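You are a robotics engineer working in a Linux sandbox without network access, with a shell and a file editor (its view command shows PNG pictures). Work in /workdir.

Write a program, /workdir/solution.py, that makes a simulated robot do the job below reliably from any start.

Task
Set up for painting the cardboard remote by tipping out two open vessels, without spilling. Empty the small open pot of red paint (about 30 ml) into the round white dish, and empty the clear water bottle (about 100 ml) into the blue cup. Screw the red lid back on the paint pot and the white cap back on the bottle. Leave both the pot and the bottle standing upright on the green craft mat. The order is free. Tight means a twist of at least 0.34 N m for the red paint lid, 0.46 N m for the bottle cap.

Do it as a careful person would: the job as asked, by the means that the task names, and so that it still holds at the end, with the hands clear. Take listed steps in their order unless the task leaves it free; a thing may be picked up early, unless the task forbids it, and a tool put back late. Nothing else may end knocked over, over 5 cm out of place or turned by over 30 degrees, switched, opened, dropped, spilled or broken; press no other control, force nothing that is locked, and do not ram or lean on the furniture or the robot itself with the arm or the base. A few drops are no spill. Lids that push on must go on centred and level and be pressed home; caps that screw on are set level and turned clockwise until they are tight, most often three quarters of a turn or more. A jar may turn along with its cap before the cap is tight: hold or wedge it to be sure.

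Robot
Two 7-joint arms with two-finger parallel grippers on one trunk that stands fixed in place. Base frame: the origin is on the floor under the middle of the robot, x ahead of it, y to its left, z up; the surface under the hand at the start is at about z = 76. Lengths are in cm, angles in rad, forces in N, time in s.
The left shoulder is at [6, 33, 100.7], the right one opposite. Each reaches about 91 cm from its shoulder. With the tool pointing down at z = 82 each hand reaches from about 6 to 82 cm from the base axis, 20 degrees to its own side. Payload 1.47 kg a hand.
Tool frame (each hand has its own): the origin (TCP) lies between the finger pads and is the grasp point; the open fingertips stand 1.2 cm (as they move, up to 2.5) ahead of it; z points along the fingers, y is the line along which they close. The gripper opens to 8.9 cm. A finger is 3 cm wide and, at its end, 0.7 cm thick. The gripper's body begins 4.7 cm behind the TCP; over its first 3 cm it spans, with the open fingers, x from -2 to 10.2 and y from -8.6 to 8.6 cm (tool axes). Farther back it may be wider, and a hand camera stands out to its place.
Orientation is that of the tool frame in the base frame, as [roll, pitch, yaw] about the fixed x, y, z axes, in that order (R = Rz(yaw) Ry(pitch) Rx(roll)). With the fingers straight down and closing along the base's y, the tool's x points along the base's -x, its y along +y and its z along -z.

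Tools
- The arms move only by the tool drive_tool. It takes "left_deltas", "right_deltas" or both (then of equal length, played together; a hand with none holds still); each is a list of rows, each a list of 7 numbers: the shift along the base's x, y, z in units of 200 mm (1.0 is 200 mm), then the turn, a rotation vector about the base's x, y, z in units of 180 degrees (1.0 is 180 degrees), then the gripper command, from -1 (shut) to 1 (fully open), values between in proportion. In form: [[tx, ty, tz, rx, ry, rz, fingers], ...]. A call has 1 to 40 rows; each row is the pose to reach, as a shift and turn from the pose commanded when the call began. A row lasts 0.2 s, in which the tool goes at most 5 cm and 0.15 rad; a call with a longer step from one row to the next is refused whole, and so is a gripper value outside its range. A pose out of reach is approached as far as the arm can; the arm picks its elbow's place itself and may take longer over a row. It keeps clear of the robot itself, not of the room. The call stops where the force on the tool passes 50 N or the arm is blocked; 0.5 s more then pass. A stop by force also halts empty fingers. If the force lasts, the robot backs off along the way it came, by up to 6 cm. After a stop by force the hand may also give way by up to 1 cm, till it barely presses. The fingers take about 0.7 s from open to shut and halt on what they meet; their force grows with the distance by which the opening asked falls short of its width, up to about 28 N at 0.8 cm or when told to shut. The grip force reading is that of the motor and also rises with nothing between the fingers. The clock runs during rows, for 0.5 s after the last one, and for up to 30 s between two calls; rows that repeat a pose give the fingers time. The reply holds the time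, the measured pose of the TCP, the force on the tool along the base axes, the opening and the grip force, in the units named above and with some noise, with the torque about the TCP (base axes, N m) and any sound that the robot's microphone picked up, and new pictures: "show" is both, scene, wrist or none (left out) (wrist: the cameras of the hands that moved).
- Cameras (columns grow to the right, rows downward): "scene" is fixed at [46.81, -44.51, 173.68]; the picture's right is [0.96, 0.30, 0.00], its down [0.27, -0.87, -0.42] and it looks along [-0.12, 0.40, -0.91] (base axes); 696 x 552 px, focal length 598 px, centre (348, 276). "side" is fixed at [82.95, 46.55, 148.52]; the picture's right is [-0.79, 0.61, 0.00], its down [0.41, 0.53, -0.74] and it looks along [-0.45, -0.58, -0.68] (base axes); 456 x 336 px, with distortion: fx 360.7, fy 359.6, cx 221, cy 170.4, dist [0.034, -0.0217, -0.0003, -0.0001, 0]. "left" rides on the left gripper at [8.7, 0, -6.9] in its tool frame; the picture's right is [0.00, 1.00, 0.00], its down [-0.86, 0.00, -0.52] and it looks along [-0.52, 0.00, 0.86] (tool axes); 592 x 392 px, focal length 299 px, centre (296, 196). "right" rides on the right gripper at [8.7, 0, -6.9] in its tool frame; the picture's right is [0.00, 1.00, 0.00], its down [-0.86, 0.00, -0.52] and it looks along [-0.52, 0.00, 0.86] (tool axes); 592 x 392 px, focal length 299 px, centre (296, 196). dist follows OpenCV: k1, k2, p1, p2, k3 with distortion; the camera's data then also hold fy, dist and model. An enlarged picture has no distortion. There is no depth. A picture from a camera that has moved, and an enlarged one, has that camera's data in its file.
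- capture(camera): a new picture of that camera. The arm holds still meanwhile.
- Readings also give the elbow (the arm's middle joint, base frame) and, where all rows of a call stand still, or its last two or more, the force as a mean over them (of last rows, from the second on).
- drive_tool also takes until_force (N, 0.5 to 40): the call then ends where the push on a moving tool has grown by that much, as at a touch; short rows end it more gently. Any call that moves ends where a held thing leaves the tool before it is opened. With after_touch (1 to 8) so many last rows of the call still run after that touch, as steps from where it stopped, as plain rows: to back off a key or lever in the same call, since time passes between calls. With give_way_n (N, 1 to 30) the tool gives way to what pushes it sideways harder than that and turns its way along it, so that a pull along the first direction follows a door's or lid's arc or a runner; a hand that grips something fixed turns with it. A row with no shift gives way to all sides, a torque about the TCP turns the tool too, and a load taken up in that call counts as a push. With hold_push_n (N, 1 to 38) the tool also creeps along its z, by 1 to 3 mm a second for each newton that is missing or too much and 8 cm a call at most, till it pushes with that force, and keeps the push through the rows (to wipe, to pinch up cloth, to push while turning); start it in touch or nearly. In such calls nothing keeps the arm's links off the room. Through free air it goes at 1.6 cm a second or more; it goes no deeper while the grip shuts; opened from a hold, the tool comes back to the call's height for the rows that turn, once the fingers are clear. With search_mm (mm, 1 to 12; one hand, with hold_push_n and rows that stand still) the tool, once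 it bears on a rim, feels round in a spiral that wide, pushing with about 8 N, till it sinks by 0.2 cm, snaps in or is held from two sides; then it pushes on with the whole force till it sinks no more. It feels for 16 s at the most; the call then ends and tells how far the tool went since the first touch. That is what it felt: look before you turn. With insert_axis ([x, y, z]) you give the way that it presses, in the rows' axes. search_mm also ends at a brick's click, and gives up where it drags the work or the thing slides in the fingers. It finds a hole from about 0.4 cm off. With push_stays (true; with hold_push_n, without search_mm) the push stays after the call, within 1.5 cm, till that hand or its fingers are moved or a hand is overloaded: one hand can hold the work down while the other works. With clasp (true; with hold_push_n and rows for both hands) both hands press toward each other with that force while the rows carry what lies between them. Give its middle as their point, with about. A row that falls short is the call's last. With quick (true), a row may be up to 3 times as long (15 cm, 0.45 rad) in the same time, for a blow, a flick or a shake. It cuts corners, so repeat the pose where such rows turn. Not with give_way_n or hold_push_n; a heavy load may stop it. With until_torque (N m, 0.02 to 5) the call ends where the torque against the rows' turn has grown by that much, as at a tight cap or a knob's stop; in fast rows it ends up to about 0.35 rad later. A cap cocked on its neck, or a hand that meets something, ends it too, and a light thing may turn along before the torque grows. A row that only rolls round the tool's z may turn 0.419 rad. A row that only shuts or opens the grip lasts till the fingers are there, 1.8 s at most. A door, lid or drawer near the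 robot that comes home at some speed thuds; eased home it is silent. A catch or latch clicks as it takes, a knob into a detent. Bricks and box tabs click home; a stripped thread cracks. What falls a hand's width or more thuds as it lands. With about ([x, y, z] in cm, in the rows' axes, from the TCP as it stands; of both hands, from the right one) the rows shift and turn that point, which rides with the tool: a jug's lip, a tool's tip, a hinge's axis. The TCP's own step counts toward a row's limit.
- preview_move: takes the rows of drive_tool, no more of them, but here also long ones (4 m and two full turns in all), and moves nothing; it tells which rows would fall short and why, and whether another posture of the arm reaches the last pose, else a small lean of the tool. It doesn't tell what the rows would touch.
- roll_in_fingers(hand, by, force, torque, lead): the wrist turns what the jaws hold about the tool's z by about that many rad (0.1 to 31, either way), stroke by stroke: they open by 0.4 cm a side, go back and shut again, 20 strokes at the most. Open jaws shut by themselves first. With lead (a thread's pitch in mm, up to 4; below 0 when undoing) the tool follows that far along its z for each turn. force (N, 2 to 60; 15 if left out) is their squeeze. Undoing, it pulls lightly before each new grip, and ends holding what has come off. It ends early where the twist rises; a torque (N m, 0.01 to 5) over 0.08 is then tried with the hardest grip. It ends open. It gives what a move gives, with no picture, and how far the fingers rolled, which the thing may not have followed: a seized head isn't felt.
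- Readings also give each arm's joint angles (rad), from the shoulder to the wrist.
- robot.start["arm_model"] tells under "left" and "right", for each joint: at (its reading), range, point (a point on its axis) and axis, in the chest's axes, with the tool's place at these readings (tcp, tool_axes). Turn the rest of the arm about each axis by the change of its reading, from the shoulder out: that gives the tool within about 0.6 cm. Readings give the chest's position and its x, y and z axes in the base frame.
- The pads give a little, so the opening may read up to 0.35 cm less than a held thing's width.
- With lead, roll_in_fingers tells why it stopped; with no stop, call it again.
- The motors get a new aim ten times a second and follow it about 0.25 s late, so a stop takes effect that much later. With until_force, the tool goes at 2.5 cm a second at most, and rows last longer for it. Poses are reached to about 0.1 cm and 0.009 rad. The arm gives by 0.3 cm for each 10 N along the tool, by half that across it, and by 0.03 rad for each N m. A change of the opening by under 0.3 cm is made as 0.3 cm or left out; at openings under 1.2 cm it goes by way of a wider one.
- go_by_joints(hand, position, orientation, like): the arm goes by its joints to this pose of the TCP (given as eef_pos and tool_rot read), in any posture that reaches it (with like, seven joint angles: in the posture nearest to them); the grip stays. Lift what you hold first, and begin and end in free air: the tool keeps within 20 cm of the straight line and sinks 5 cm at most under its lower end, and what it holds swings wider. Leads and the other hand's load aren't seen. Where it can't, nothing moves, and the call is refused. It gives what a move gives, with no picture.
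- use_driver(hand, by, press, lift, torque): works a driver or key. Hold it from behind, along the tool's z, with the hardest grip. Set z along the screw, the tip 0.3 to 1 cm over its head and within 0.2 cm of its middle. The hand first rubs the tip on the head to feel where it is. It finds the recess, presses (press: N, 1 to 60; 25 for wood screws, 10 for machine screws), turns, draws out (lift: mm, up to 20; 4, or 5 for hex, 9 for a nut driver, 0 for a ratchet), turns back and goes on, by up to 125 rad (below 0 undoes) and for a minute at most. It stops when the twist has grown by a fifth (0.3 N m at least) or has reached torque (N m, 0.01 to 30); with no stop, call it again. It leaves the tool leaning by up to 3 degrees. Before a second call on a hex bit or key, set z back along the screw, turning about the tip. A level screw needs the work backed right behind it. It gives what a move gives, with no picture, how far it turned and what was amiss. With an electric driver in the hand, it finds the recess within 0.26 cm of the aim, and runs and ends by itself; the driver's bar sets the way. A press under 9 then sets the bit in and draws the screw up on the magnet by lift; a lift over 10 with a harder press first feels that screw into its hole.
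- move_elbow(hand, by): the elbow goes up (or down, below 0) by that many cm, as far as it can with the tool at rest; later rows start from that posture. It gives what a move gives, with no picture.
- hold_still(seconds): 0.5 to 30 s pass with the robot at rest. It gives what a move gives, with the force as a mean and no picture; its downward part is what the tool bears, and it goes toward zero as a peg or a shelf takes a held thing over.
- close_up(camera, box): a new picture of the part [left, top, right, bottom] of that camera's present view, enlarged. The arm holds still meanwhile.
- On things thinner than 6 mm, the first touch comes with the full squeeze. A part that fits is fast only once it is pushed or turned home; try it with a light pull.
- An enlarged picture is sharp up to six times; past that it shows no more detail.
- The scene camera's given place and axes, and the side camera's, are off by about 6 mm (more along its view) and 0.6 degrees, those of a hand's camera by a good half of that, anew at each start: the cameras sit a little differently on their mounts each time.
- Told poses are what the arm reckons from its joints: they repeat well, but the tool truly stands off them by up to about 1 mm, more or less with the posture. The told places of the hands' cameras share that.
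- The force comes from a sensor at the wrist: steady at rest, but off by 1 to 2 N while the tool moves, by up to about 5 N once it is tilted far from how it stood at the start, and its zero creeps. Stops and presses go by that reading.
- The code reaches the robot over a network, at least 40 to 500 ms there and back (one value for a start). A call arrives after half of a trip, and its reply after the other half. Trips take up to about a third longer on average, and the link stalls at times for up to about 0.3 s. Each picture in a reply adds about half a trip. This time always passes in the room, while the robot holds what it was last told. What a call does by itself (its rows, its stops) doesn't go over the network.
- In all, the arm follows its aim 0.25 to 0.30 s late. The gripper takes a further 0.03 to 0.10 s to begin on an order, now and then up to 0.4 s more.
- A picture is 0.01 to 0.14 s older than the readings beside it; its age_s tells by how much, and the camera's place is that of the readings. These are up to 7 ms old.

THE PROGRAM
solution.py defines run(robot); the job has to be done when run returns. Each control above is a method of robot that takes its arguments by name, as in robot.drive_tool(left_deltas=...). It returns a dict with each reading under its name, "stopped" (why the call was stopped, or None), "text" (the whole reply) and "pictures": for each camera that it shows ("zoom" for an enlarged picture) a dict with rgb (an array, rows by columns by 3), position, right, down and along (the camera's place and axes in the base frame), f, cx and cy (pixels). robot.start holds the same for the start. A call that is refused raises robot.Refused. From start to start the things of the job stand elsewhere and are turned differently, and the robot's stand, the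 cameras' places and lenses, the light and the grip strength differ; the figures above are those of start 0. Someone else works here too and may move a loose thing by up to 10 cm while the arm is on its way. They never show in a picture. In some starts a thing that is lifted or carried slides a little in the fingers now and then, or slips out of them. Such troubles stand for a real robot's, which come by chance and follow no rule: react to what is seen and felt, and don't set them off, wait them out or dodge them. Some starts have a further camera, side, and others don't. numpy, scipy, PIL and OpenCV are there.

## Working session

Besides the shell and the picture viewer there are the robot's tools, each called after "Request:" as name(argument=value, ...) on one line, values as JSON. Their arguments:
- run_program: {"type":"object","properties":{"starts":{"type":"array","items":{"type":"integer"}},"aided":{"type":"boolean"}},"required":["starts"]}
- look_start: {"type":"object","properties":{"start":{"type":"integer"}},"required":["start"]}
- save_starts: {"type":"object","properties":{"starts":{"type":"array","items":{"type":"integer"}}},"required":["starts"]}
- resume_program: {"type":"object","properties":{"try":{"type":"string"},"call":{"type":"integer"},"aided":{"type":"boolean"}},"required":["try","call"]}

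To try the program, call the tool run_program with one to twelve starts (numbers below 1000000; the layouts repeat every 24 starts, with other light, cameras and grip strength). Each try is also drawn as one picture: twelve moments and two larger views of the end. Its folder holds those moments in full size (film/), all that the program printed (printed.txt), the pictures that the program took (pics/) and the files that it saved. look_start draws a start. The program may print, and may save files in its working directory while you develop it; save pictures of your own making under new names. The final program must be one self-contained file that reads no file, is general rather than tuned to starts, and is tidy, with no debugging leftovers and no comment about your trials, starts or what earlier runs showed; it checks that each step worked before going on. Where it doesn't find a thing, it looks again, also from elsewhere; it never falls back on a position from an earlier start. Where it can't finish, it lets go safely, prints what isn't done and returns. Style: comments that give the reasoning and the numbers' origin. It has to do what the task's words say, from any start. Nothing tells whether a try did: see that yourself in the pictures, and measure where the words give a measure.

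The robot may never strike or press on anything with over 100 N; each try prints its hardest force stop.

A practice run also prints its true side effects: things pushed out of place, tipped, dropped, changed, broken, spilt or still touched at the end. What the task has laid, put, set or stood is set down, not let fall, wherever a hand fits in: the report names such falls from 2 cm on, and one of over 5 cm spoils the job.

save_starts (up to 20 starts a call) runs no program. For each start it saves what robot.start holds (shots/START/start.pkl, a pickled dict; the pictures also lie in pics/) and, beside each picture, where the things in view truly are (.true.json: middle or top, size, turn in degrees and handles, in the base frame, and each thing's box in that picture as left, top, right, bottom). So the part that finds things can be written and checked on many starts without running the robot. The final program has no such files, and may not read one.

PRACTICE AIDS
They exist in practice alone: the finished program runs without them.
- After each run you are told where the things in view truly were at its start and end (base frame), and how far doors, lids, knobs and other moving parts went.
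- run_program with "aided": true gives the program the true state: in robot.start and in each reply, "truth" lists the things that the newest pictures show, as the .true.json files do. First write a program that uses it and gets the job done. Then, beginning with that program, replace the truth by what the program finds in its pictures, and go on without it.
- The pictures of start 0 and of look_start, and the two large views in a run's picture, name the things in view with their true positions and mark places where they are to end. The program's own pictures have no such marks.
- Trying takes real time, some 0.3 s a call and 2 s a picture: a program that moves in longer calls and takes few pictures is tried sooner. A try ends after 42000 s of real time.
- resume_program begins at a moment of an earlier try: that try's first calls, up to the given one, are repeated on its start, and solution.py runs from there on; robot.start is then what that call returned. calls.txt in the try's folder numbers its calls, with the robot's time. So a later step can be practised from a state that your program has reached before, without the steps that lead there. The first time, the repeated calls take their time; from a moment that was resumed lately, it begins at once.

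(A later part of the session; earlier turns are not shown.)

```bash
cd /workdir && wc -l src/* && cat src/10_head.py src/20_vision.py
```

```text
  178 src/10_head.py
  212 src/20_vision.py
  196 src/30_rig.py
  184 src/40_scene.py
  262 src/50_plan.py
  308 src/60_job.py
    4 src/90_run.py
 1344 total
"""Empty the paint pot and the water bottle, close them tight and stand them on the craft mat.

Each vessel is taken from the side by the hand on its own side, tipped out and stood on the mat.
That hand then fetches the cap from above, sets it on and screws it down, and the other hand
holds the vessel against the final twist. Lengths are in cm, angles in rad, forces in N.

A pose is written as a key: [x, y, z, heading, pitch, roll]. The fingers point toward `heading`
and `pitch` below the level; at roll 0 the hand's camera is on top. Keys can be interpolated
through more than half a turn, which rotation matrices cannot.
"""
from collections import namedtuple

import cv2
import numpy as np
from scipy import ndimage
from scipy.spatial.transform import Rotation

DEG = np.pi / 180
DOWN = np.pi / 2              # pitch of a hand that points straight down
UP = np.array([0.0, 0.0, 1.0])
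TABLE = 76.0
MAT = 0.3                     # the mat's thickness
OPEN = 8.89                   # the fingers' widest gap
SIDE = {'left': 1, 'right': -1}
OTHER = {'left': 'right', 'right': 'left'}


class Trouble(Exception):
    """A step did not work; the robot has to look again before it goes on."""


# ---------------------------------------------------------------------------------------------
# Geometry

def unit(v):
    return v / np.linalg.norm(v, axis=-1, keepdims=True)


def wrapped(angle):
    return (angle + np.pi) % (2 * np.pi) - np.pi


def frames(keys):
    """The tool's axes, as the columns of a matrix, for any array of keys."""
    heading, pitch, roll = keys[..., 3], keys[..., 4], keys[..., 5, None]
    level = np.stack([np.cos(heading), np.sin(heading), 0 * heading], -1)
    z = level * np.cos(pitch)[..., None] - UP * np.sin(pitch)[..., None]
    x = level * np.sin(pitch)[..., None] + UP * np.cos(pitch)[..., None]
    y = np.cross(z, x)
    return np.stack([np.cos(roll) * x + np.sin(roll) * y,
                     np.cos(roll) * y - np.sin(roll) * x, z], -1)


def moved(keys, back=0.0, up=0.0, turn=0.0, z=None):
    """Keys drawn back along the fingers, raised (or put at height z) and turned anticlockwise."""
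    keys = np.array(keys, float)
    keys[..., :3] -= back * frames(keys)[..., 2]
    keys[..., 2] = keys[..., 2] + up if z is None else z
    keys[..., 3] += turn
    return keys


def route(start, *legs):
    """Batches of paths from `start` on; each leg is (end, number of samples)."""
    parts = []
    for end, count in legs:
        a, b = np.atleast_2d(start)[:, None], np.atleast_2d(end)[:, None]
        parts.append(a + (b - a) * np.arange(1, count + 1)[:, None] / count)
        start = end
    paths = max(len(part) for part in parts)
    return np.concatenate([np.broadcast_to(p, (paths, *p.shape[1:])) for p in parts], 1)


def pairs(a, b):
    """Every element of a with every element of b, as two arrays of equal length."""
    return np.repeat(a, len(b), 0), np.concatenate([b] * len(a))


# ---------------------------------------------------------------------------------------------
# The arms

def fingertip(gap):
    """How far the fingertips stand ahead of the TCP: 1.2 when open, 2.5 when shut."""
    return np.interp(gap, [0, 3.8, 5.5, 7.3, OPEN], [2.5, 2.43, 2.2, 1.8, 1.2])


def hand_balls(gap):
    """Balls (x, y, z, radius; tool frame) that cover a hand, sized from its pictures."""
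    half, tip = gap / 2, fingertip(gap)
    balls = [(8.7, 0, -6.9, 2.0), (5.5, 0, -9, 1.0),                            # camera, bracket
             (0, 0, -6.9, 2.3), (0, 0, -17.5, 4.0), (0, 0, -21, 4.3), (0, 0, -25, 4.8)]
    for s in (-1, 1):
        for x in (-1, 1):                                                       # fingers
            balls += [(x, s * (half + 0.35), tip - 0.5, 0.6), (x, s * (half + 0.6), tip - 2, 0.7),
                      (0.6 * x, s * (half + 0.9), tip - 4, 1.1)]
        balls += [(0, s * (5.3 + gap / 4), -5.8, 1.3), (0, s * 3.3, -6.9, 2.3),  # knuckles
                  (0, s * 2.3, -10.5, 3.2), (0, s * 1.5, -14, 4.0), (0, s * 4.7, -16.7, 1.3),
                  (-5.6, s * 0.8, -7.9, 1.3), (-5.6, s * 0.8, -9.8, 1.3)]       # box underneath
    return np.array(balls)


class Arm:
    """Kinematics and bulk of one arm, for whole batches of postures at once."""

    LEVER = 20.0              # cm that weigh as much as one rad in a pose error

    def __init__(self, start, hand):
        model = start['arm_model'][hand]
        axes, chest = np.array(start['chest axes']), np.array(start['chest position'])
        self.at = np.array(model['at'])
        self.low, self.high = np.array(model['range']).T
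        self.points = np.array(model['point']) @ axes + chest
        self.axes = unit(np.array(model['axis']) @ axes)
        self.tcp = np.array(model['tcp']) @ axes + chest
        self.tool = Rotation.from_matrix((np.array(model['tool_axes']) @ axes).T).as_matrix()
        shoulder, upper, elbow, wrist = self.points[[0, 2, 3, 4]]
        back = self.axes[4] * np.sign(self.axes[4] @ (elbow - wrist))
        across, hinge = self.axes[5] * SIDE[hand], self.axes[3] * SIDE[hand]
        self.bulk = [                                        # (link, middle, radius)
            (1, 0.7 * shoulder + 0.3 * upper, 7), (2, 0.35 * shoulder + 0.65 * upper, 6),
            (2, upper, 6), (2, elbow, 6.5), (3, elbow + 6 * hinge, 6),
            (3, wrist + 33 * back + 3 * hinge, 6), (3, wrist + 27 * back, 5.2),
            (4, wrist + 21 * back, 5), (4, wrist + 15 * back + 3 * across, 4.5),
            (4, wrist + 10 * back + 6.5 * across, 3.8), (4, wrist + 5 * back + 8 * across, 3.8),
            (4, wrist + 7.2 * across, 5), (4, wrist + 3.5 * across, 4.8), (5, wrist, 5.2)]

    def forward(self, q):
        """TCP, tool axes, Jacobian and the links' transforms at the joint angles q."""
        turn, shift = np.broadcast_to(np.eye(3), (len(q), 3, 3)), np.zeros((len(q), 3))
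        links, axes, points = [], [], []
        for axis, point, angle in zip(self.axes, self.points, (q - self.at).T[..., None, None]):
            axes.append(turn @ axis)
            points.append(turn @ point + shift)
            skew = np.cross(np.eye(3), axis)
            turn = turn @ (np.eye(3) + np.sin(angle) * skew + (1 - np.cos(angle)) * (skew @ skew))
            shift = points[-1] - turn @ point
            links.append((turn, shift))
        tcp, axes, points = turn @ self.tcp + shift, np.stack(axes, 1), np.stack(points, 1)
        jacobian = np.concatenate([np.cross(axes, tcp[:, None] - points) / self.LEVER, axes], 2)
        return tcp, turn @ self.tool, jacobian.swapaxes(1, 2), links

    def solve(self, q, keys, steps=40):
        """Damped least squares from q toward the keys, the way drive_tool moves the joints."""
        q, wanted = np.broadcast_to(q, (len(keys), 7)), frames(keys)
        for _ in range(steps):
            tcp, tool, jac, _ = self.forward(q)
            error = np.hstack([(keys[:, :3] - tcp) / self.LEVER,
                               Rotation.from_matrix(wanted @ tool.swapaxes(1, 2)).as_rotvec()])
            damped = jac @ jac.swapaxes(1, 2) + 1e-3 * np.eye(6)
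            step = (jac.swapaxes(1, 2) @ np.linalg.solve(damped, error[..., None]))[..., 0]
            step /= np.maximum(1, np.abs(step).max(1, keepdims=True) / 0.4)
            q = np.clip(q + step, self.low, self.high)
        return q, np.linalg.norm(error, axis=1)

    def follow(self, q, paths):
        """The postures along each path, and its worst pose error."""
        postures, worst = [], 0
        for keys in paths.swapaxes(0, 1):
            q, error = self.solve(q, keys, 4)
            postures.append(q)
            worst = np.maximum(worst, error)
        return np.stack(postures, 1), worst

    def balls(self, q, on_tool):
        """Middles and radii of the links' balls, followed by those that ride on the tool."""
        tcp, tool, _, links = self.forward(q)
        own = np.stack([links[i][0] @ middle + links[i][1] for i, middle, _ in self.bulk], 1)
        return (np.concatenate([own, tcp[:, None] + on_tool[:, :3] @ tool.swapaxes(1, 2)], 1),
                np.concatenate([[radius for *_, radius in self.bulk], on_tool[:, 3]]))

    def ease(self, q):
        """1 for a posture well away from joint limits and singularities, 0 at one."""
        jac = self.forward(q)[2]
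        agility = np.sqrt(np.abs(np.linalg.eigvalsh(jac @ jac.swapaxes(1, 2))[:, 0]))
        slack = np.minimum(q - self.low, self.high - q).min(1)
        return np.minimum(1, np.minimum(slack / 0.25, agility / 0.2))


# ---------------------------------------------------------------------------------------------
# Seeing

# All six things are round, so their outlines are `arcs` (radius, height, span) and a `wall`, a
# profile of (radius, height). Spans count from the direction away from the camera. `colour` has to
# show on the arcs `tints`. `usual` is the fit of a thing in plain view, lowest for the lettered
# pot and the clear bottle. The sizes are the things' own.
ALL, FAR, NEAR = (-np.pi, np.pi), (-1.5, 1.5), (np.pi - 1.3, np.pi + 1.3)
Shape = namedtuple('Shape', 'radius height arcs wall colour tints usual')
POT_WALL = [(2.6, 0.3), (2.6, 3.5)]
BOTTLE_WALL = [(3.2, 0.3), (3.2, 7.5), (2.8, 10), (1.7, 14)]
SHAPES = {
    'cup': Shape(4.0, 8.5, [(3.9, 8.5, ALL), (3.3, 0, NEAR)], [(3.3, 0.3), (3.95, 8)],
                 'blue', [(3.8, 7.3, FAR), (3.9, 8.2, NEAR)], 0.55),
    'dish': Shape(4.25, 3.0, [(3.95, 3, ALL), (4.2, 3, ALL)], [],
                  'pale', [(4.05, 3, ALL)], 0.55),
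    'pot': Shape(2.6, 5.4, [(1.84, 5.4, ALL), (2.1, 5.4, FAR), (2.1, 4.5, NEAR), (2.6, 0, NEAR)],
                 POT_WALL, 'red', [(2.4, 4.2, NEAR)], 0.33),
    'lid': Shape(2.35, 1.2, [(2.35, 1.2, FAR), (2.35, 0, NEAR)], [],
                 'red', [(1.7, 1.2, ALL)], 0.75),
    'bottle': Shape(3.2, 16.8, [(1.85, 14.8, ALL), (1.6, 16.8, ALL), (3.2, 0, NEAR)],
                    BOTTLE_WALL, 'pale', [(1.8, 14.8, NEAR)], 0.38),
    'cap': Shape(1.9, 1.6, [(1.85, 1.6, ALL), (1.9, 0, NEAR)], [],
                 'pale', [(1.2, 1.6, ALL)], 0.62),
    'shut pot': Shape(2.6, 5.8, [(2.35, 5.8, FAR), (2.6, 3.7, NEAR), (2.6, 0, NEAR)],
                      POT_WALL, 'red', [(1.7, 5.8, ALL)], 0.45),
    'shut bottle': Shape(3.2, 17.15, [(1.85, 17.1, ALL), (1.95, 14.8, NEAR), (3.2, 0, NEAR)],
                         BOTTLE_WALL, 'pale', [(1.2, 17.1, ALL)], 0.33),
}
# The crisp arcs by which a close-up places a thing to a tenth of a millimetre.
RIMS = {'pot': [(1.84, 5.4, ALL), (2.11, 5.4, FAR)],
        'lid': [(2.345, 1.2, FAR), (2.36, 0, NEAR)],
        'bottle': [(1.66, 14.9, ALL), (1.95, 14.9, FAR), (1.95, 14.7, NEAR), (1.67, 14.64, FAR)],
        'cap': [(1.87, 1.6, ALL), (1.9, 0, NEAR)]}

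CELL = 0.4                    # the step of the grid on which things are sought, over the reach
GRID = np.stack(np.meshgrid(np.arange(16, 86, CELL), np.arange(-64, 56, CELL), indexing='ij'), -1)


def lookup(chart, xy):
    """The values of a chart over GRID at the places xy."""
    index = np.clip(np.rint((xy - GRID[0, 0]) / CELL), 0, np.array(chart.shape) - 1).astype(int)
    return chart[index[..., 0], index[..., 1]]


def at_height(xy, z):
    return np.concatenate([xy, np.broadcast_to(z, xy.shape[:-1])[..., None]], -1)


def arc_points(arcs, spacing=0.3):
    """Points on arcs and their tangents; x points away from the camera, z up."""
    rows = []
    for radius, height, (first, last) in arcs:
        a = np.arange(first + spacing / 2, last, spacing)
        rows.append(np.stack([radius * np.cos(a), radius * np.sin(a), height + 0 * a,
                              -np.sin(a), np.cos(a), 0 * a], 1))
    return np.vstack(rows)


def outline(shape):
    rows = list(arc_points(shape.arcs))
    for (r0, h0), (r1, h1) in zip(shape.wall, shape.wall[1:]):
        slope = (r1 - r0) / (h1 - h0)
        rows += [(0, s * (r0 + slope * (h - h0)), h, 0, s * slope, 1)
                 for h in np.arange(h0, h1, 0.8) for s in (-1, 1)]
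    return np.array(rows)


class View:
    """One picture, with its edges, its colours and the part that the robot does not hide."""

    def __init__(self, picture, white=None, fixed=False):
        self.picture, self.fixed = picture, fixed
        self.eye = np.array(picture['position'], float)
        self.axes = np.array([picture['right'], picture['down'], picture['along']], float)
        self.log = np.log(cv2.GaussianBlur(picture['rgb'].astype(np.float32), (0, 0), 0.7) + 15)
        self.clear = np.ones(self.log.shape[:2], np.float32)
        if white is not None:
            self.log -= white

    def project(self, points):
        p = self.picture
        x, y, depth = np.moveaxis((points - self.eye) @ self.axes.T, -1, 0)
        x, y = np.clip(np.array([x, y]) / np.maximum(depth, 1e-3), -2, 2)
        if 'dist' in p:       # the tangential terms move a point by less than a pixel
            k1, k2, _, _, k3 = p['dist']
            r2 = np.minimum(x * x + y * y, 1)
            x, y = np.array([x, y]) * (1 + r2 * (k1 + r2 * (k2 + r2 * k3)))
        return np.stack([p['cx'] + p['f'] * x, p['cy'] + p.get('fy', p['f']) * y], -1) - 0.5

    @staticmethod
    def sample(layer, pixels):
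        """A layer at a two-dimensional array of pixels; 0 outside the picture."""
        return cv2.remap(layer, pixels.astype(np.float32), None, cv2.INTER_LINEAR)

    def hide_balls(self, middles, radii):
        depths = (middles - self.eye) @ self.axes[2]
        for pixel, depth, radius in zip(self.project(middles), depths, radii):
            if depth > radius:
                size = int(self.picture['f'] * (radius + 0.5) / depth)
                cv2.circle(self.clear, tuple(int(c) for c in pixel), size, 0, -1)

    def hide_solid(self, corners):
        cv2.fillConvexPoly(self.clear, cv2.convexHull(self.project(corners).astype(np.int32)), 0)

    def colour(self, name):
        """How surely each pixel has that colour (0 to 1), measured against the white table."""
        r, g, b = np.moveaxis(self.log, -1, 0)
        chroma = self.log.max(-1) - self.log.min(-1)
        margin = {'red': np.minimum(r - g, r - b) - 0.35, 'blue': b - r - 0.25,
                  'green': np.minimum(g - r - 0.2, g - b),
                  'pale': np.minimum(0.25 - chroma, g + 0.65), 'any': 1 + chroma}[name]
        return np.clip(0.5 + margin / 0.2, 0, 1)

    def edges(self):
        """Each pixel's edge direction as a doubled angle, so that its sign does not matter.

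        The length saturates from about 1.5 % of contrast a pixel on: the faint outline of a clear
        bottle then counts nearly as much as a strong one, while grain does not. Dividing by the
        surroundings' contrast too plays down soft shadows and busy patterns.
        """
        gx, gy = cv2.Sobel(self.log, -1, 1, 0) / 8, cv2.Sobel(self.log, -1, 0, 1) / 8
        power = (gx * gx + gy * gy).mean(-1)
        power = 0.5 * power + 1.2 * cv2.GaussianBlur(power, (0, 0), 3.5) + 0.015 ** 2
        return np.dstack([(gy * gy - gx * gx).mean(-1) / power, -2 * (gx * gy).mean(-1) / power])

    def match(self, shape, feet):
        """For a thing standing at each of `feet`: how well it fits (1 is usual), how much shows."""
        away = unit((feet - self.eye) * [1, 1, 0] + 1e-6)
        across = np.cross(UP, away)
        layer = np.dstack([self.edges(), self.colour(shape.colour), self.clear])
        layer *= self.clear[..., None]

        def pixels(x, y, z):
            return self.project(feet + x * away + y * across + z * UP)

        rows = outline(shape)
        fit = seen = tint = 0
        for row in rows:
            here = pixels(*row[:3])
            tx, ty = np.moveaxis(unit(pixels(*(row[:3] + 0.05 * row[3:])) - here + 1e-9), -1, 0)
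            found = self.sample(layer, here)
            fit = fit + found[..., 0] * (tx * tx - ty * ty) + found[..., 1] * 2 * tx * ty
            seen = seen + found[..., 3]
        for row in arc_points(shape.tints, 0.6):
            tint = tint + self.sample(layer, pixels(*row[:3]))[..., 2:]
        tint = np.minimum(1, 0.15 + 1.3 * (tint[..., 0] + 0.1) / (tint[..., 1] + 0.2))
        return tint * fit / (seen + 1) / shape.usual, seen / len(rows)

    def fit_rims(self, name, foot, reach=1.7, growth=0.16):
        """Lay a thing's rims on the edges, within `reach` of `foot` and `growth` of their size.

        Returns the foot, the apparent size (over 1: nearer than thought) and the fit (0 to 1).
        """
        away = unit((foot - self.eye) * [1, 1, 0])
        rows = arc_points(RIMS[name], 0.07)
        radii = np.hypot(rows[:, 0], rows[:, 1])
        spokes = (rows[:, :1] * away + rows[:, 1:2] * np.cross(UP, away)) / radii[:, None]
        along = np.arange(0, 5, 0.01)
        pixels = self.project(foot + rows[:, None, 2:3] * UP + along[:, None] * spokes[:, None])
        profile = self.sample(self.log, pixels)
        inside = self.sample(cv2.erode(self.clear, np.ones((15, 15)), borderValue=0), pixels)
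        best = np.array([0.0, 0.0, 1.0])
        for span, scales, step, blur in ((reach, growth, 0.05, 4), (0.07, 0.025, 0.007, 2.5)):
            edge = np.linalg.norm(ndimage.gaussian_filter1d(profile, blur, 1, 1), axis=-1) * inside
            edge /= ndimage.maximum_filter1d(edge, 41, 1) + 0.004
            steps = np.arange(-span, span + step / 2, step)
            tries = best + np.stack(np.meshgrid(steps, steps, np.arange(-scales, scales, step / 2)),
                                    -1).reshape(-1, 3)
            fit = 0
            for spoke, radius, strength in zip(spokes, radii, edge):
                outward, aside = tries[:, :2] @ spoke[:2], tries[:, :2] @ [-spoke[1], spoke[0]]
                crossing = outward + np.sqrt(np.maximum((radius * tries[:, 2]) ** 2 - aside ** 2, 0))
                fit = fit + np.interp(crossing, along, strength) / len(rows)
            best = tries[np.argmax(fit)]
        return foot + best * [1, 1, 0], best[2], fit.max()


def evidence(views, shape, feet):
    """How well all views together bear out a thing standing at each of `feet`, and their weight.

    A view counts by the part of the outline that it shows. The cameras' mounts are off, which
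    at the table makes about 1.2 cm for the fixed ones and 0.4 cm for those on the hands, so each
    view may take its best fit from that far round.
    """
    total, weight = 0, 0.3
    for view in views:
        fit, seen = view.match(shape, feet)
        share = seen ** 2 * (0.5 if view.fixed else 1)
        total = total + share * ndimage.maximum_filter(fit * (seen > 0.35), 7 if view.fixed else 3)
        weight = weight + share
    return total / weight, weight


def pinpoint(views, shape, foot):
    """A found thing's place by the hands' cameras, and its weight; nearer views weigh more."""
    steps = np.arange(-0.8, 0.81, 0.1)
    feet = foot + at_height(np.stack(np.meshgrid(steps, steps), -1), 0.0)
    total, weight = foot * 1e-7, 1e-7
    for view in views:
        if not view.fixed:
            fit, seen = view.match(shape, feet)
            best = np.unravel_index(np.argmax(fit * seen), fit.shape)
            share = (max(fit[best] * seen[best] - 0.4, 0) / np.linalg.norm(foot - view.eye)) ** 2
            total, weight = total + share * feet[best], weight + share
    return total[:2] / weight, weight


def peak(fit, xy):
    return xy[np.unravel_index(np.argmax(ndimage.uniform_filter(fit, 3) + fit), fit.shape)]
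```

```bash
cd /workdir && cat src/30_rig.py src/40_scene.py
```

```text
# ---------------------------------------------------------------------------------------------
# Moving

# A thing in a hand: where its foot is in the tool frame, and the pitch at which it is upright.
Load = namedtuple('Load', 'name foot pitch')
HIGH = 112.0                  # hands swing at this height: 19 cm over the bottle's mouth
# Balls (height, radius) that cover what a hand carries.
BULK = {'bottle': [(2.3, 3.9), (5.5, 3.3), (8, 3.3), (10, 3.3), (12.5, 2.5), (15.7, 1.9)],
        'pot': [(1.8, 3.1), (3.9, 2.6)], 'lid': [(1.2, 2.4)], 'cap': [(1.2, 2.0)]}


def upright_axis(pitch):
    """The vertical in the frame of a tool at that pitch."""
    return np.array([np.cos(pitch), 0, -np.sin(pitch)])


def gripped(name, height, ahead, pitch):
    """The load of a hand that has a thing at that height, its axis `ahead` of the TCP."""
    return Load(name, ahead * UP - height * upright_axis(pitch), pitch)


def load_balls(load):
    return np.array([[*(load.foot + height * upright_axis(load.pitch)), radius]
                     for height, radius in BULK[load.name]])


def laden_hand(load):
    return np.vstack([hand_balls(2 * SHAPES[load.name].radius), load_balls(load)])


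def standing(load, foot, headings):
    """The keys, one a heading, at which the load stands upright with its foot at `foot`."""
    keys = np.zeros((*np.shape(headings), 6))
    keys[..., 3], keys[..., 4] = headings, load.pitch
    keys[..., :3] = foot - frames(keys) @ load.foot
    return keys


class Hand:
    """One arm and its gripper. Every move is checked, and raises Trouble where it failed."""

    def __init__(self, link, name):
        self.link, self.name = link, name
        self.arm = Arm(link.start, name)
        self.aim, self.stops = (self.position, self.tool), 0
        self.key = np.array([*self.position, np.arctan2(self.tool[1, 0], self.tool[0, 0]), DOWN, 0])
        self.order = 1.0
        self.load = None
        self.around = False                  # whether a thing may be between the fingers
        # An idle hand keeps to its own side and looks across the table, to see what the other hides.
        self.home = np.array([40, 32 * SIDE[name], HIGH + 4, -80 * DEG * SIDE[name], 35 * DEG, 0])
        self.q_home = self.arm.solve(np.array([0, 0, 0, 1.7, 0, 1.3, 0]), self.home[None])[0][0]

    def reading(self, what):
        return np.array(self.link.now[f'{self.name}_{what}'], float)

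    position = property(lambda self: self.reading('eef_pos'))
    tool = property(lambda self: Rotation.from_euler('xyz', self.reading('tool_rot')).as_matrix())
    q = property(lambda self: self.reading('joint angles'))
    gap = property(lambda self: float(self.reading('finger_gap')))

    def balls(self):
        on_tool = laden_hand(self.load) if self.load else hand_balls(self.gap)
        middles, radii = self.arm.balls(self.q[None], on_tool)
        return middles[0], radii

    def drive(self, *keys, step=3.5, turn=0.13, **options):
        """Go through the keys, `step` cm and `turn` rad a row. True if an asked-for stop ended it."""
        path, last = [], self.key
        for key in keys:
            rows = max(np.linalg.norm(key[:3] - last[:3]) / step, np.abs(key - last)[3:].sum() / turn)
            path.extend(route(last, (key, int(rows) + 1))[0])
            last = key
        for first in range(0, len(path), 36):
            if self._play(np.array(path[first:first + 36]), options):
                return True
        return False

    def _play(self, keys, options):
        """One call of drive_tool. Rows count from the pose last commanded, which `aim` tracks."""
        if self.stops < self.link.stops:     # a stop makes the measured poses the commanded ones
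            self.aim, self.stops = (self.position, self.tool), self.link.stops
        position, tool = self.aim
        turns = Rotation.from_matrix(frames(keys) @ tool.T).as_rotvec()
        rows = np.column_stack([(keys[:, :3] - position) / 20, turns / np.pi])
        if np.linalg.norm(turns[0]) > 0.148 or np.linalg.norm(rows[0, :3]) > 0.24:
            rows = np.vstack([np.outer(np.arange(1, 5) / 5, rows[0]), rows])
        rows = np.column_stack([rows, np.full(len(rows), self.order)])
        stopped = self.link.call('drive_tool', **{f'{self.name}_deltas': rows.tolist()}, **options)
        way = np.vstack([self.key, keys])
        way = route(way[:-1], (way[1:], 10)).reshape(-1, 6)
        twist = Rotation.from_matrix(frames(way) @ self.tool.T).magnitude()
        miss = np.hypot(np.linalg.norm(way[:, :3] - self.position, axis=1), 10 * twist)
        if stopped or miss[-1] > 0.2 or 'hold_push_n' in options:
            self.key = np.array([*self.position, *way[np.argmin(miss), 3:]])
            self.aim = self.position, self.tool
        else:
            # The joints' play scatters the pose by 0.3 mm about the aim, so it is heeded in part.
            self.key = keys[-1]
            self.aim = 0.7 * keys[-1, :3] + 0.3 * self.position, self.tool
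        if self.load and ('left the tool' in stopped or self.gap < SHAPES[self.load.name].radius):
            lost, self.load = self.load.name, None
            raise Trouble(f'the {lost} slipped out of the {self.name} hand')
        if 'asked' in stopped:
            return True
        if stopped or miss[-1] > 2:
            raise Trouble(f'the {self.name} hand did not get through: {stopped or "it fell short"}')
        return False

    def fingers(self, gap):
        self.order = float(np.clip(2 * gap / OPEN - 1, -1, 1))
        self.link.call('drive_tool', **{f'{self.name}_deltas': [[0] * 6 + [self.order]]})

    def grasp(self, load):
        """Shut on a thing. The gap tells if it is there: the bottle tapers and gives by 0.7 cm."""
        self.around = True
        self.fingers(0)
        if not -1.1 < self.gap - 2 * SHAPES[load.name].radius < 0.4:
            raise Trouble(f'the {self.name} hand shut to {self.gap} cm, not on the {load.name}')
        self.load = load

    def release(self, gap=OPEN):
        self.load = None
        self.fingers(gap)

    def feel(self, times=1):
        """Force and torque at rest, as a mean."""
        felt = []
        for _ in range(times):
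            self.link.call('hold_still', seconds=0.5)
            felt.append([self.reading('contact_force'), self.reading('torque')])
        return np.mean(felt, 0)

    def set_down(self, key):
        """Lower the load till it stands, which is expected at `key` but felt for from 2 cm on."""
        if self.key[2] > key[2] + 2:
            self.drive(moved(key, up=2), step=2)
        if not self.drive(moved(key, up=-1), step=0.2, until_force=4):
            raise Trouble(f'the {self.load.name} found nothing to stand on')

    def swing(self, key, q):
        """Change to the posture q, in free air."""
        self.link.call('go_by_joints', hand=self.name, position=key[:3].tolist(), like=q.tolist(),
                       orientation=Rotation.from_matrix(frames(key)).as_euler('xyz').tolist())
        self.key, self.aim = np.array([*self.position, *key[3:]]), (self.position, self.tool)
        if np.linalg.norm(self.position - key[:3]) > 1:
            raise Trouble(f'the {self.name} arm did not finish its swing')

    def rise(self):
        """Go straight up; far out the arm lacks the length for that, so it then draws in."""
        if self.key[2] < HIGH - 1:
            top = moved(self.key, z=HIGH)
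            out = top[:2] - self.arm.points[0, :2]
            if self.key[4] > 60 * DEG:
                top[:2] -= unit(out) * max(0, np.linalg.norm(out) - 55)
            self.drive(moved(self.key, z=max(self.key[2], 99)), top)

    def go_home(self):
        if np.abs(self.key - self.home).max() > 0.5:
            self.rise()
            self.swing(self.home, self.q_home)

    def let_go(self):
        """Open the fingers; a level hand then draws back from between the things."""
        if self.key[4] > 60 * DEG:
            self.release(self.gap + 1.6)
        else:
            self.release()
            self.drive(moved(self.key, back=BACK, up=0.2), step=2)
        self.around = False

    def withdraw(self):
        if self.around:
            self.let_go()
        self.go_home()
        if self.order < 1:
            self.release()


class Link:
    """The robot, with its newest readings."""

    def __init__(self, robot):
        self.robot, self.start, self.now = robot, robot.start, robot.start
        self.stops = 0

    def call(self, control, **arguments):
        """Run a control; returns why it stopped, or an empty text."""
        try:
            self.now = getattr(self.robot, control)(**arguments)
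        except self.robot.Refused as refusal:
            raise Trouble(f'{control} was refused: {refusal}') from refusal
        self.stops += bool(self.now['stopped'])
        return self.now['stopped'] or ''


# ---------------------------------------------------------------------------------------------
# What stands where

class Scene:
    """The places of the six things, the mat and the clutter, kept up to date by looking."""

    FOUND = 0.6               # things fit about 1; shadows and clutter stay under about 0.5

    def __init__(self, link, hands):
        self.link, self.hands = link, hands
        self.shapes = {name: SHAPES[name] for name in ('cup', 'dish', 'pot', 'lid', 'bottle', 'cap')}
        self.places, self.weights = {}, {}
        self.mat = self.clutter = None       # charts: the way to the mat's edge, and to clutter
        self.white = {}
        for camera, picture in link.start['pictures'].items():
            # Most of what lies before the robot is bare table, which gives each camera's white.
            view = self.view(camera, picture)
            pixels = view.project(at_height(GRID[30:100, 40:240], TABLE))
            shown = view.sample(view.clear, pixels) > 0.99
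            self.white[camera] = np.median(view.sample(view.log, pixels)[shown], 0)

    def view(self, camera, picture=None):
        picture = picture or self.link.robot.capture(camera=camera)['pictures'][camera]
        view = View(picture, self.white.get(camera), camera not in self.hands)
        for hand in self.hands.values():
            if hand.name != camera:
                view.hide_balls(*hand.balls())
                continue
            tip = fingertip(hand.gap) + 0.2
            for s in (-1, 1):
                finger = [(x, s * (hand.gap / 2 + y), z) for x in (-1.7, 1.7)
                          for y, z in ((-0.2, tip), (1, tip), (-0.2, -4), (3, -4))]
                view.hide_solid(hand.position + np.array(finger) @ hand.tool.T)
            if hand.load:
                balls = load_balls(hand.load)
                view.hide_balls(hand.position + balls[:, :3] @ hand.tool.T, balls[:, 3] - 0.5)
        return view

    def close_up(self, hand, name, foot):
        """An enlarged picture, by that hand, of the rims of a thing that stands at `foot`."""
        eye, axes = hand.position + hand.tool @ [8.7, 0, -6.9], hand.tool.T
        down, along = np.array([[-0.857, 0, -0.516], [-0.516, 0, 0.857]]) @ axes
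        wide = View(dict(self.link.start['pictures'][hand.name],
                         position=eye, right=axes[1], down=down, along=along))
        pixels = wide.project(foot + arc_points([(4.2, RIMS[name][0][1], ALL)])[:, :3])
        size = wide.clear.shape[::-1]
        box = [*np.clip(pixels.min(0), 0, np.subtract(size, 100)), *np.clip(pixels.max(0), 100, size)]
        reply = self.link.robot.close_up(camera=hand.name, box=[int(edge) for edge in box])
        return View(reply['pictures']['zoom'], self.white[hand.name])

    def sight_load(self, hand, foot):
        """Offsets from `foot` in the tool frame, and how well the rims of the load fit at each."""
        picture = self.link.robot.capture(camera=hand.name)['pictures'][hand.name]
        # At half size an edge is as wide as a step of the search.
        view = View(dict(picture, rgb=cv2.pyrDown(picture['rgb']),
                         **{size: picture[size] / 2 for size in ('f', 'cx', 'cy')}))
        steps = 0.08 * np.arange(-30, 31)
        offsets = np.stack(np.meshgrid(steps, steps[20:-20], steps), -1).reshape(-1, len(steps), 3)
        shape = SHAPES[hand.load.name]._replace(arcs=RIMS[hand.load.name], wall=[], colour='any', usual=1)
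        fit, seen = view.match(shape, hand.position + (foot + offsets) @ hand.tool.T)
        return offsets.reshape(-1, 3), (fit * seen).ravel()

    def on_floor(self, xy):
        """Places in space for places on the table, or on the mat where that lies."""
        return at_height(xy, TABLE + MAT * (lookup(self.mat, xy) > 0))

    def foot(self, name):
        return self.on_floor(self.places[name])

    def on_mat(self, name):
        """Whether the whole foot is on the mat, as far as the chart's 0.7 cm of error can tell."""
        return lookup(self.mat, self.places[name]) > self.shapes[name].radius - 0.7

    def put(self, name, xy):
        """Note where a hand left a thing; that weighs as much as a good view from 20 cm."""
        self.places[name], self.weights[name] = np.array(xy[:2]), 1e-3

    def loose(self):
        held = [hand.load.name for hand in self.hands.values() if hand.load]
        return [name for name in self.shapes if name not in held]

    def posts(self, *without):
        """The standing things as upright cylinders: x, y, radius, top."""
        return [(*self.places[name], self.shapes[name].radius,
                 self.foot(name)[2] + self.shapes[name].height)
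                for name in self.loose() if name in self.places and name not in without]

    def survey(self):
        """Look down on the table with both hands; for what is missing, again from other places."""
        views = []
        for stations in ([(36, 10, 0), (53, 14, 0)], [(34, 26, -1.2), (50, 44, -1.2), (44, 0, 1.2)]):
            for hand in self.hands.values():
                for x, y, heading in stations:
                    side = SIDE[hand.name]
                    hand.drive(np.array([x, y * side, HIGH, heading * side, 68 * DEG, 0]))
                    views.append(self.view(hand.name))
                hand.drive(hand.home)
            views += [self.view(camera) for camera in self.white]
            self.chart_mat(views)
            self.find_all(views)
            if len(self.places) == len(self.shapes):
                break
        self.chart_clutter(views)

    def mean_chart(self, views, layer, height):
        """A layer of each view laid onto the table: the mean over the views that show a place."""
        total, weight = 0, 0.01
        for view in views:
            pixels = view.project(at_height(GRID, TABLE + height))
            shown = view.sample(view.clear, pixels) * (0.3 if view.fixed else 1)
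            total, weight = total + shown * view.sample(layer(view), pixels), weight + shown
        return total / weight

    def chart_mat(self, views):
        """The mat is the hull of the largest green patch; that fills in glare and what stands on it."""
        green = self.mean_chart(
            views, lambda view: cv2.morphologyEx(view.colour('green'), cv2.MORPH_CLOSE, np.ones((5, 5))),
            MAT) > 0.45
        patches, _ = cv2.findContours(ndimage.binary_opening(green, iterations=2).astype(np.uint8),
                                      cv2.RETR_EXTERNAL, cv2.CHAIN_APPROX_SIMPLE)
        mat = np.zeros(green.shape, np.uint8)
        if patches:
            cv2.fillConvexPoly(mat, cv2.convexHull(max(patches, key=cv2.contourArea)), 1)
        self.mat = CELL * ndimage.distance_transform_edt(np.pad(mat, 1))[1:-1, 1:-1]

    def chart_clutter(self, views):
        """Clutter is whatever is not pale from any side, other than the mat and the six things."""
        clutter = self.mean_chart(views, lambda view: 1 - view.colour('pale'), 1.5) > 0.8
        clutter &= ~ndimage.binary_dilation(self.mat > 0, iterations=4)
        clutter &= GRID[..., 0] > 30         # nearer than that, floor and the robot's stand show
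        for x, y, radius, _ in self.posts():
            clutter &= np.linalg.norm(GRID - [x, y], axis=-1) > radius + 3
        clutter = ndimage.binary_opening(clutter, iterations=2)
        clutter[-1, -1] = True
        self.clutter = CELL * ndimage.distance_transform_edt(~clutter)

    def find_all(self, views):
        """Place the surest thing first; no other can then stand where it does."""
        fits = {name: evidence(views, shape, self.on_floor(GRID))[0]
                for name, shape in self.shapes.items()}
        self.places = {}
        while fits:
            name = max(fits, key=lambda thing: fits[thing].max())
            fit = fits.pop(name)
            if fit.max() > self.FOUND:
                foot = self.on_floor(peak(fit, GRID))
                self.places[name], self.weights[name] = pinpoint(views, self.shapes[name], foot)
                for other in fits:
                    fits[other] *= self.apart(other, GRID, [name])

    def apart(self, name, xy, others):
        """Where, among xy, the thing would not overlap those others."""
        radius = self.shapes[name].radius
        return np.all([np.linalg.norm(xy - self.places[other], axis=-1)
                       > radius + self.shapes[other].radius - 1 for other in others], 0)

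    def changed(self, wanted):
        """Look from where the hands are. True if a thing was moved; `wanted` must not be gone."""
        views = [self.view(camera) for camera in self.white]
        steps = np.arange(-12.4, 12.5, CELL)                 # things are moved by up to 10 cm
        around = np.stack(np.meshgrid(steps, steps, indexing='ij'), -1)
        middle = np.linalg.norm(around, axis=-1) < 1
        known = [name for name in self.loose() if name in self.places]
        changed = False
        for name in known:
            xy = self.places[name] + around
            fit, shown = evidence(views, self.shapes[name], self.on_floor(xy))
            here = fit[middle].max()
            if name == wanted:
                print('wanted', name, here, shown[middle].mean(), fit.max())
            fit *= self.apart(name, xy, [other for other in known if other != name])
            if fit.max() > max(self.FOUND, 1.3 * here):
                foot = self.on_floor(peak(fit, xy))
                self.places[name], self.weights[name] = pinpoint(views, self.shapes[name], foot)
                changed = True
            elif name == wanted and here < 0.3 and shown[middle].mean() > 0.7:
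                raise Trouble(f'the {name} is not where it was')
            else:
                place, weight = pinpoint(views, self.shapes[name], self.foot(name))
                self.weights[name] += weight
                self.places[name] += (place - self.places[name]) * weight / self.weights[name]
        return changed
```

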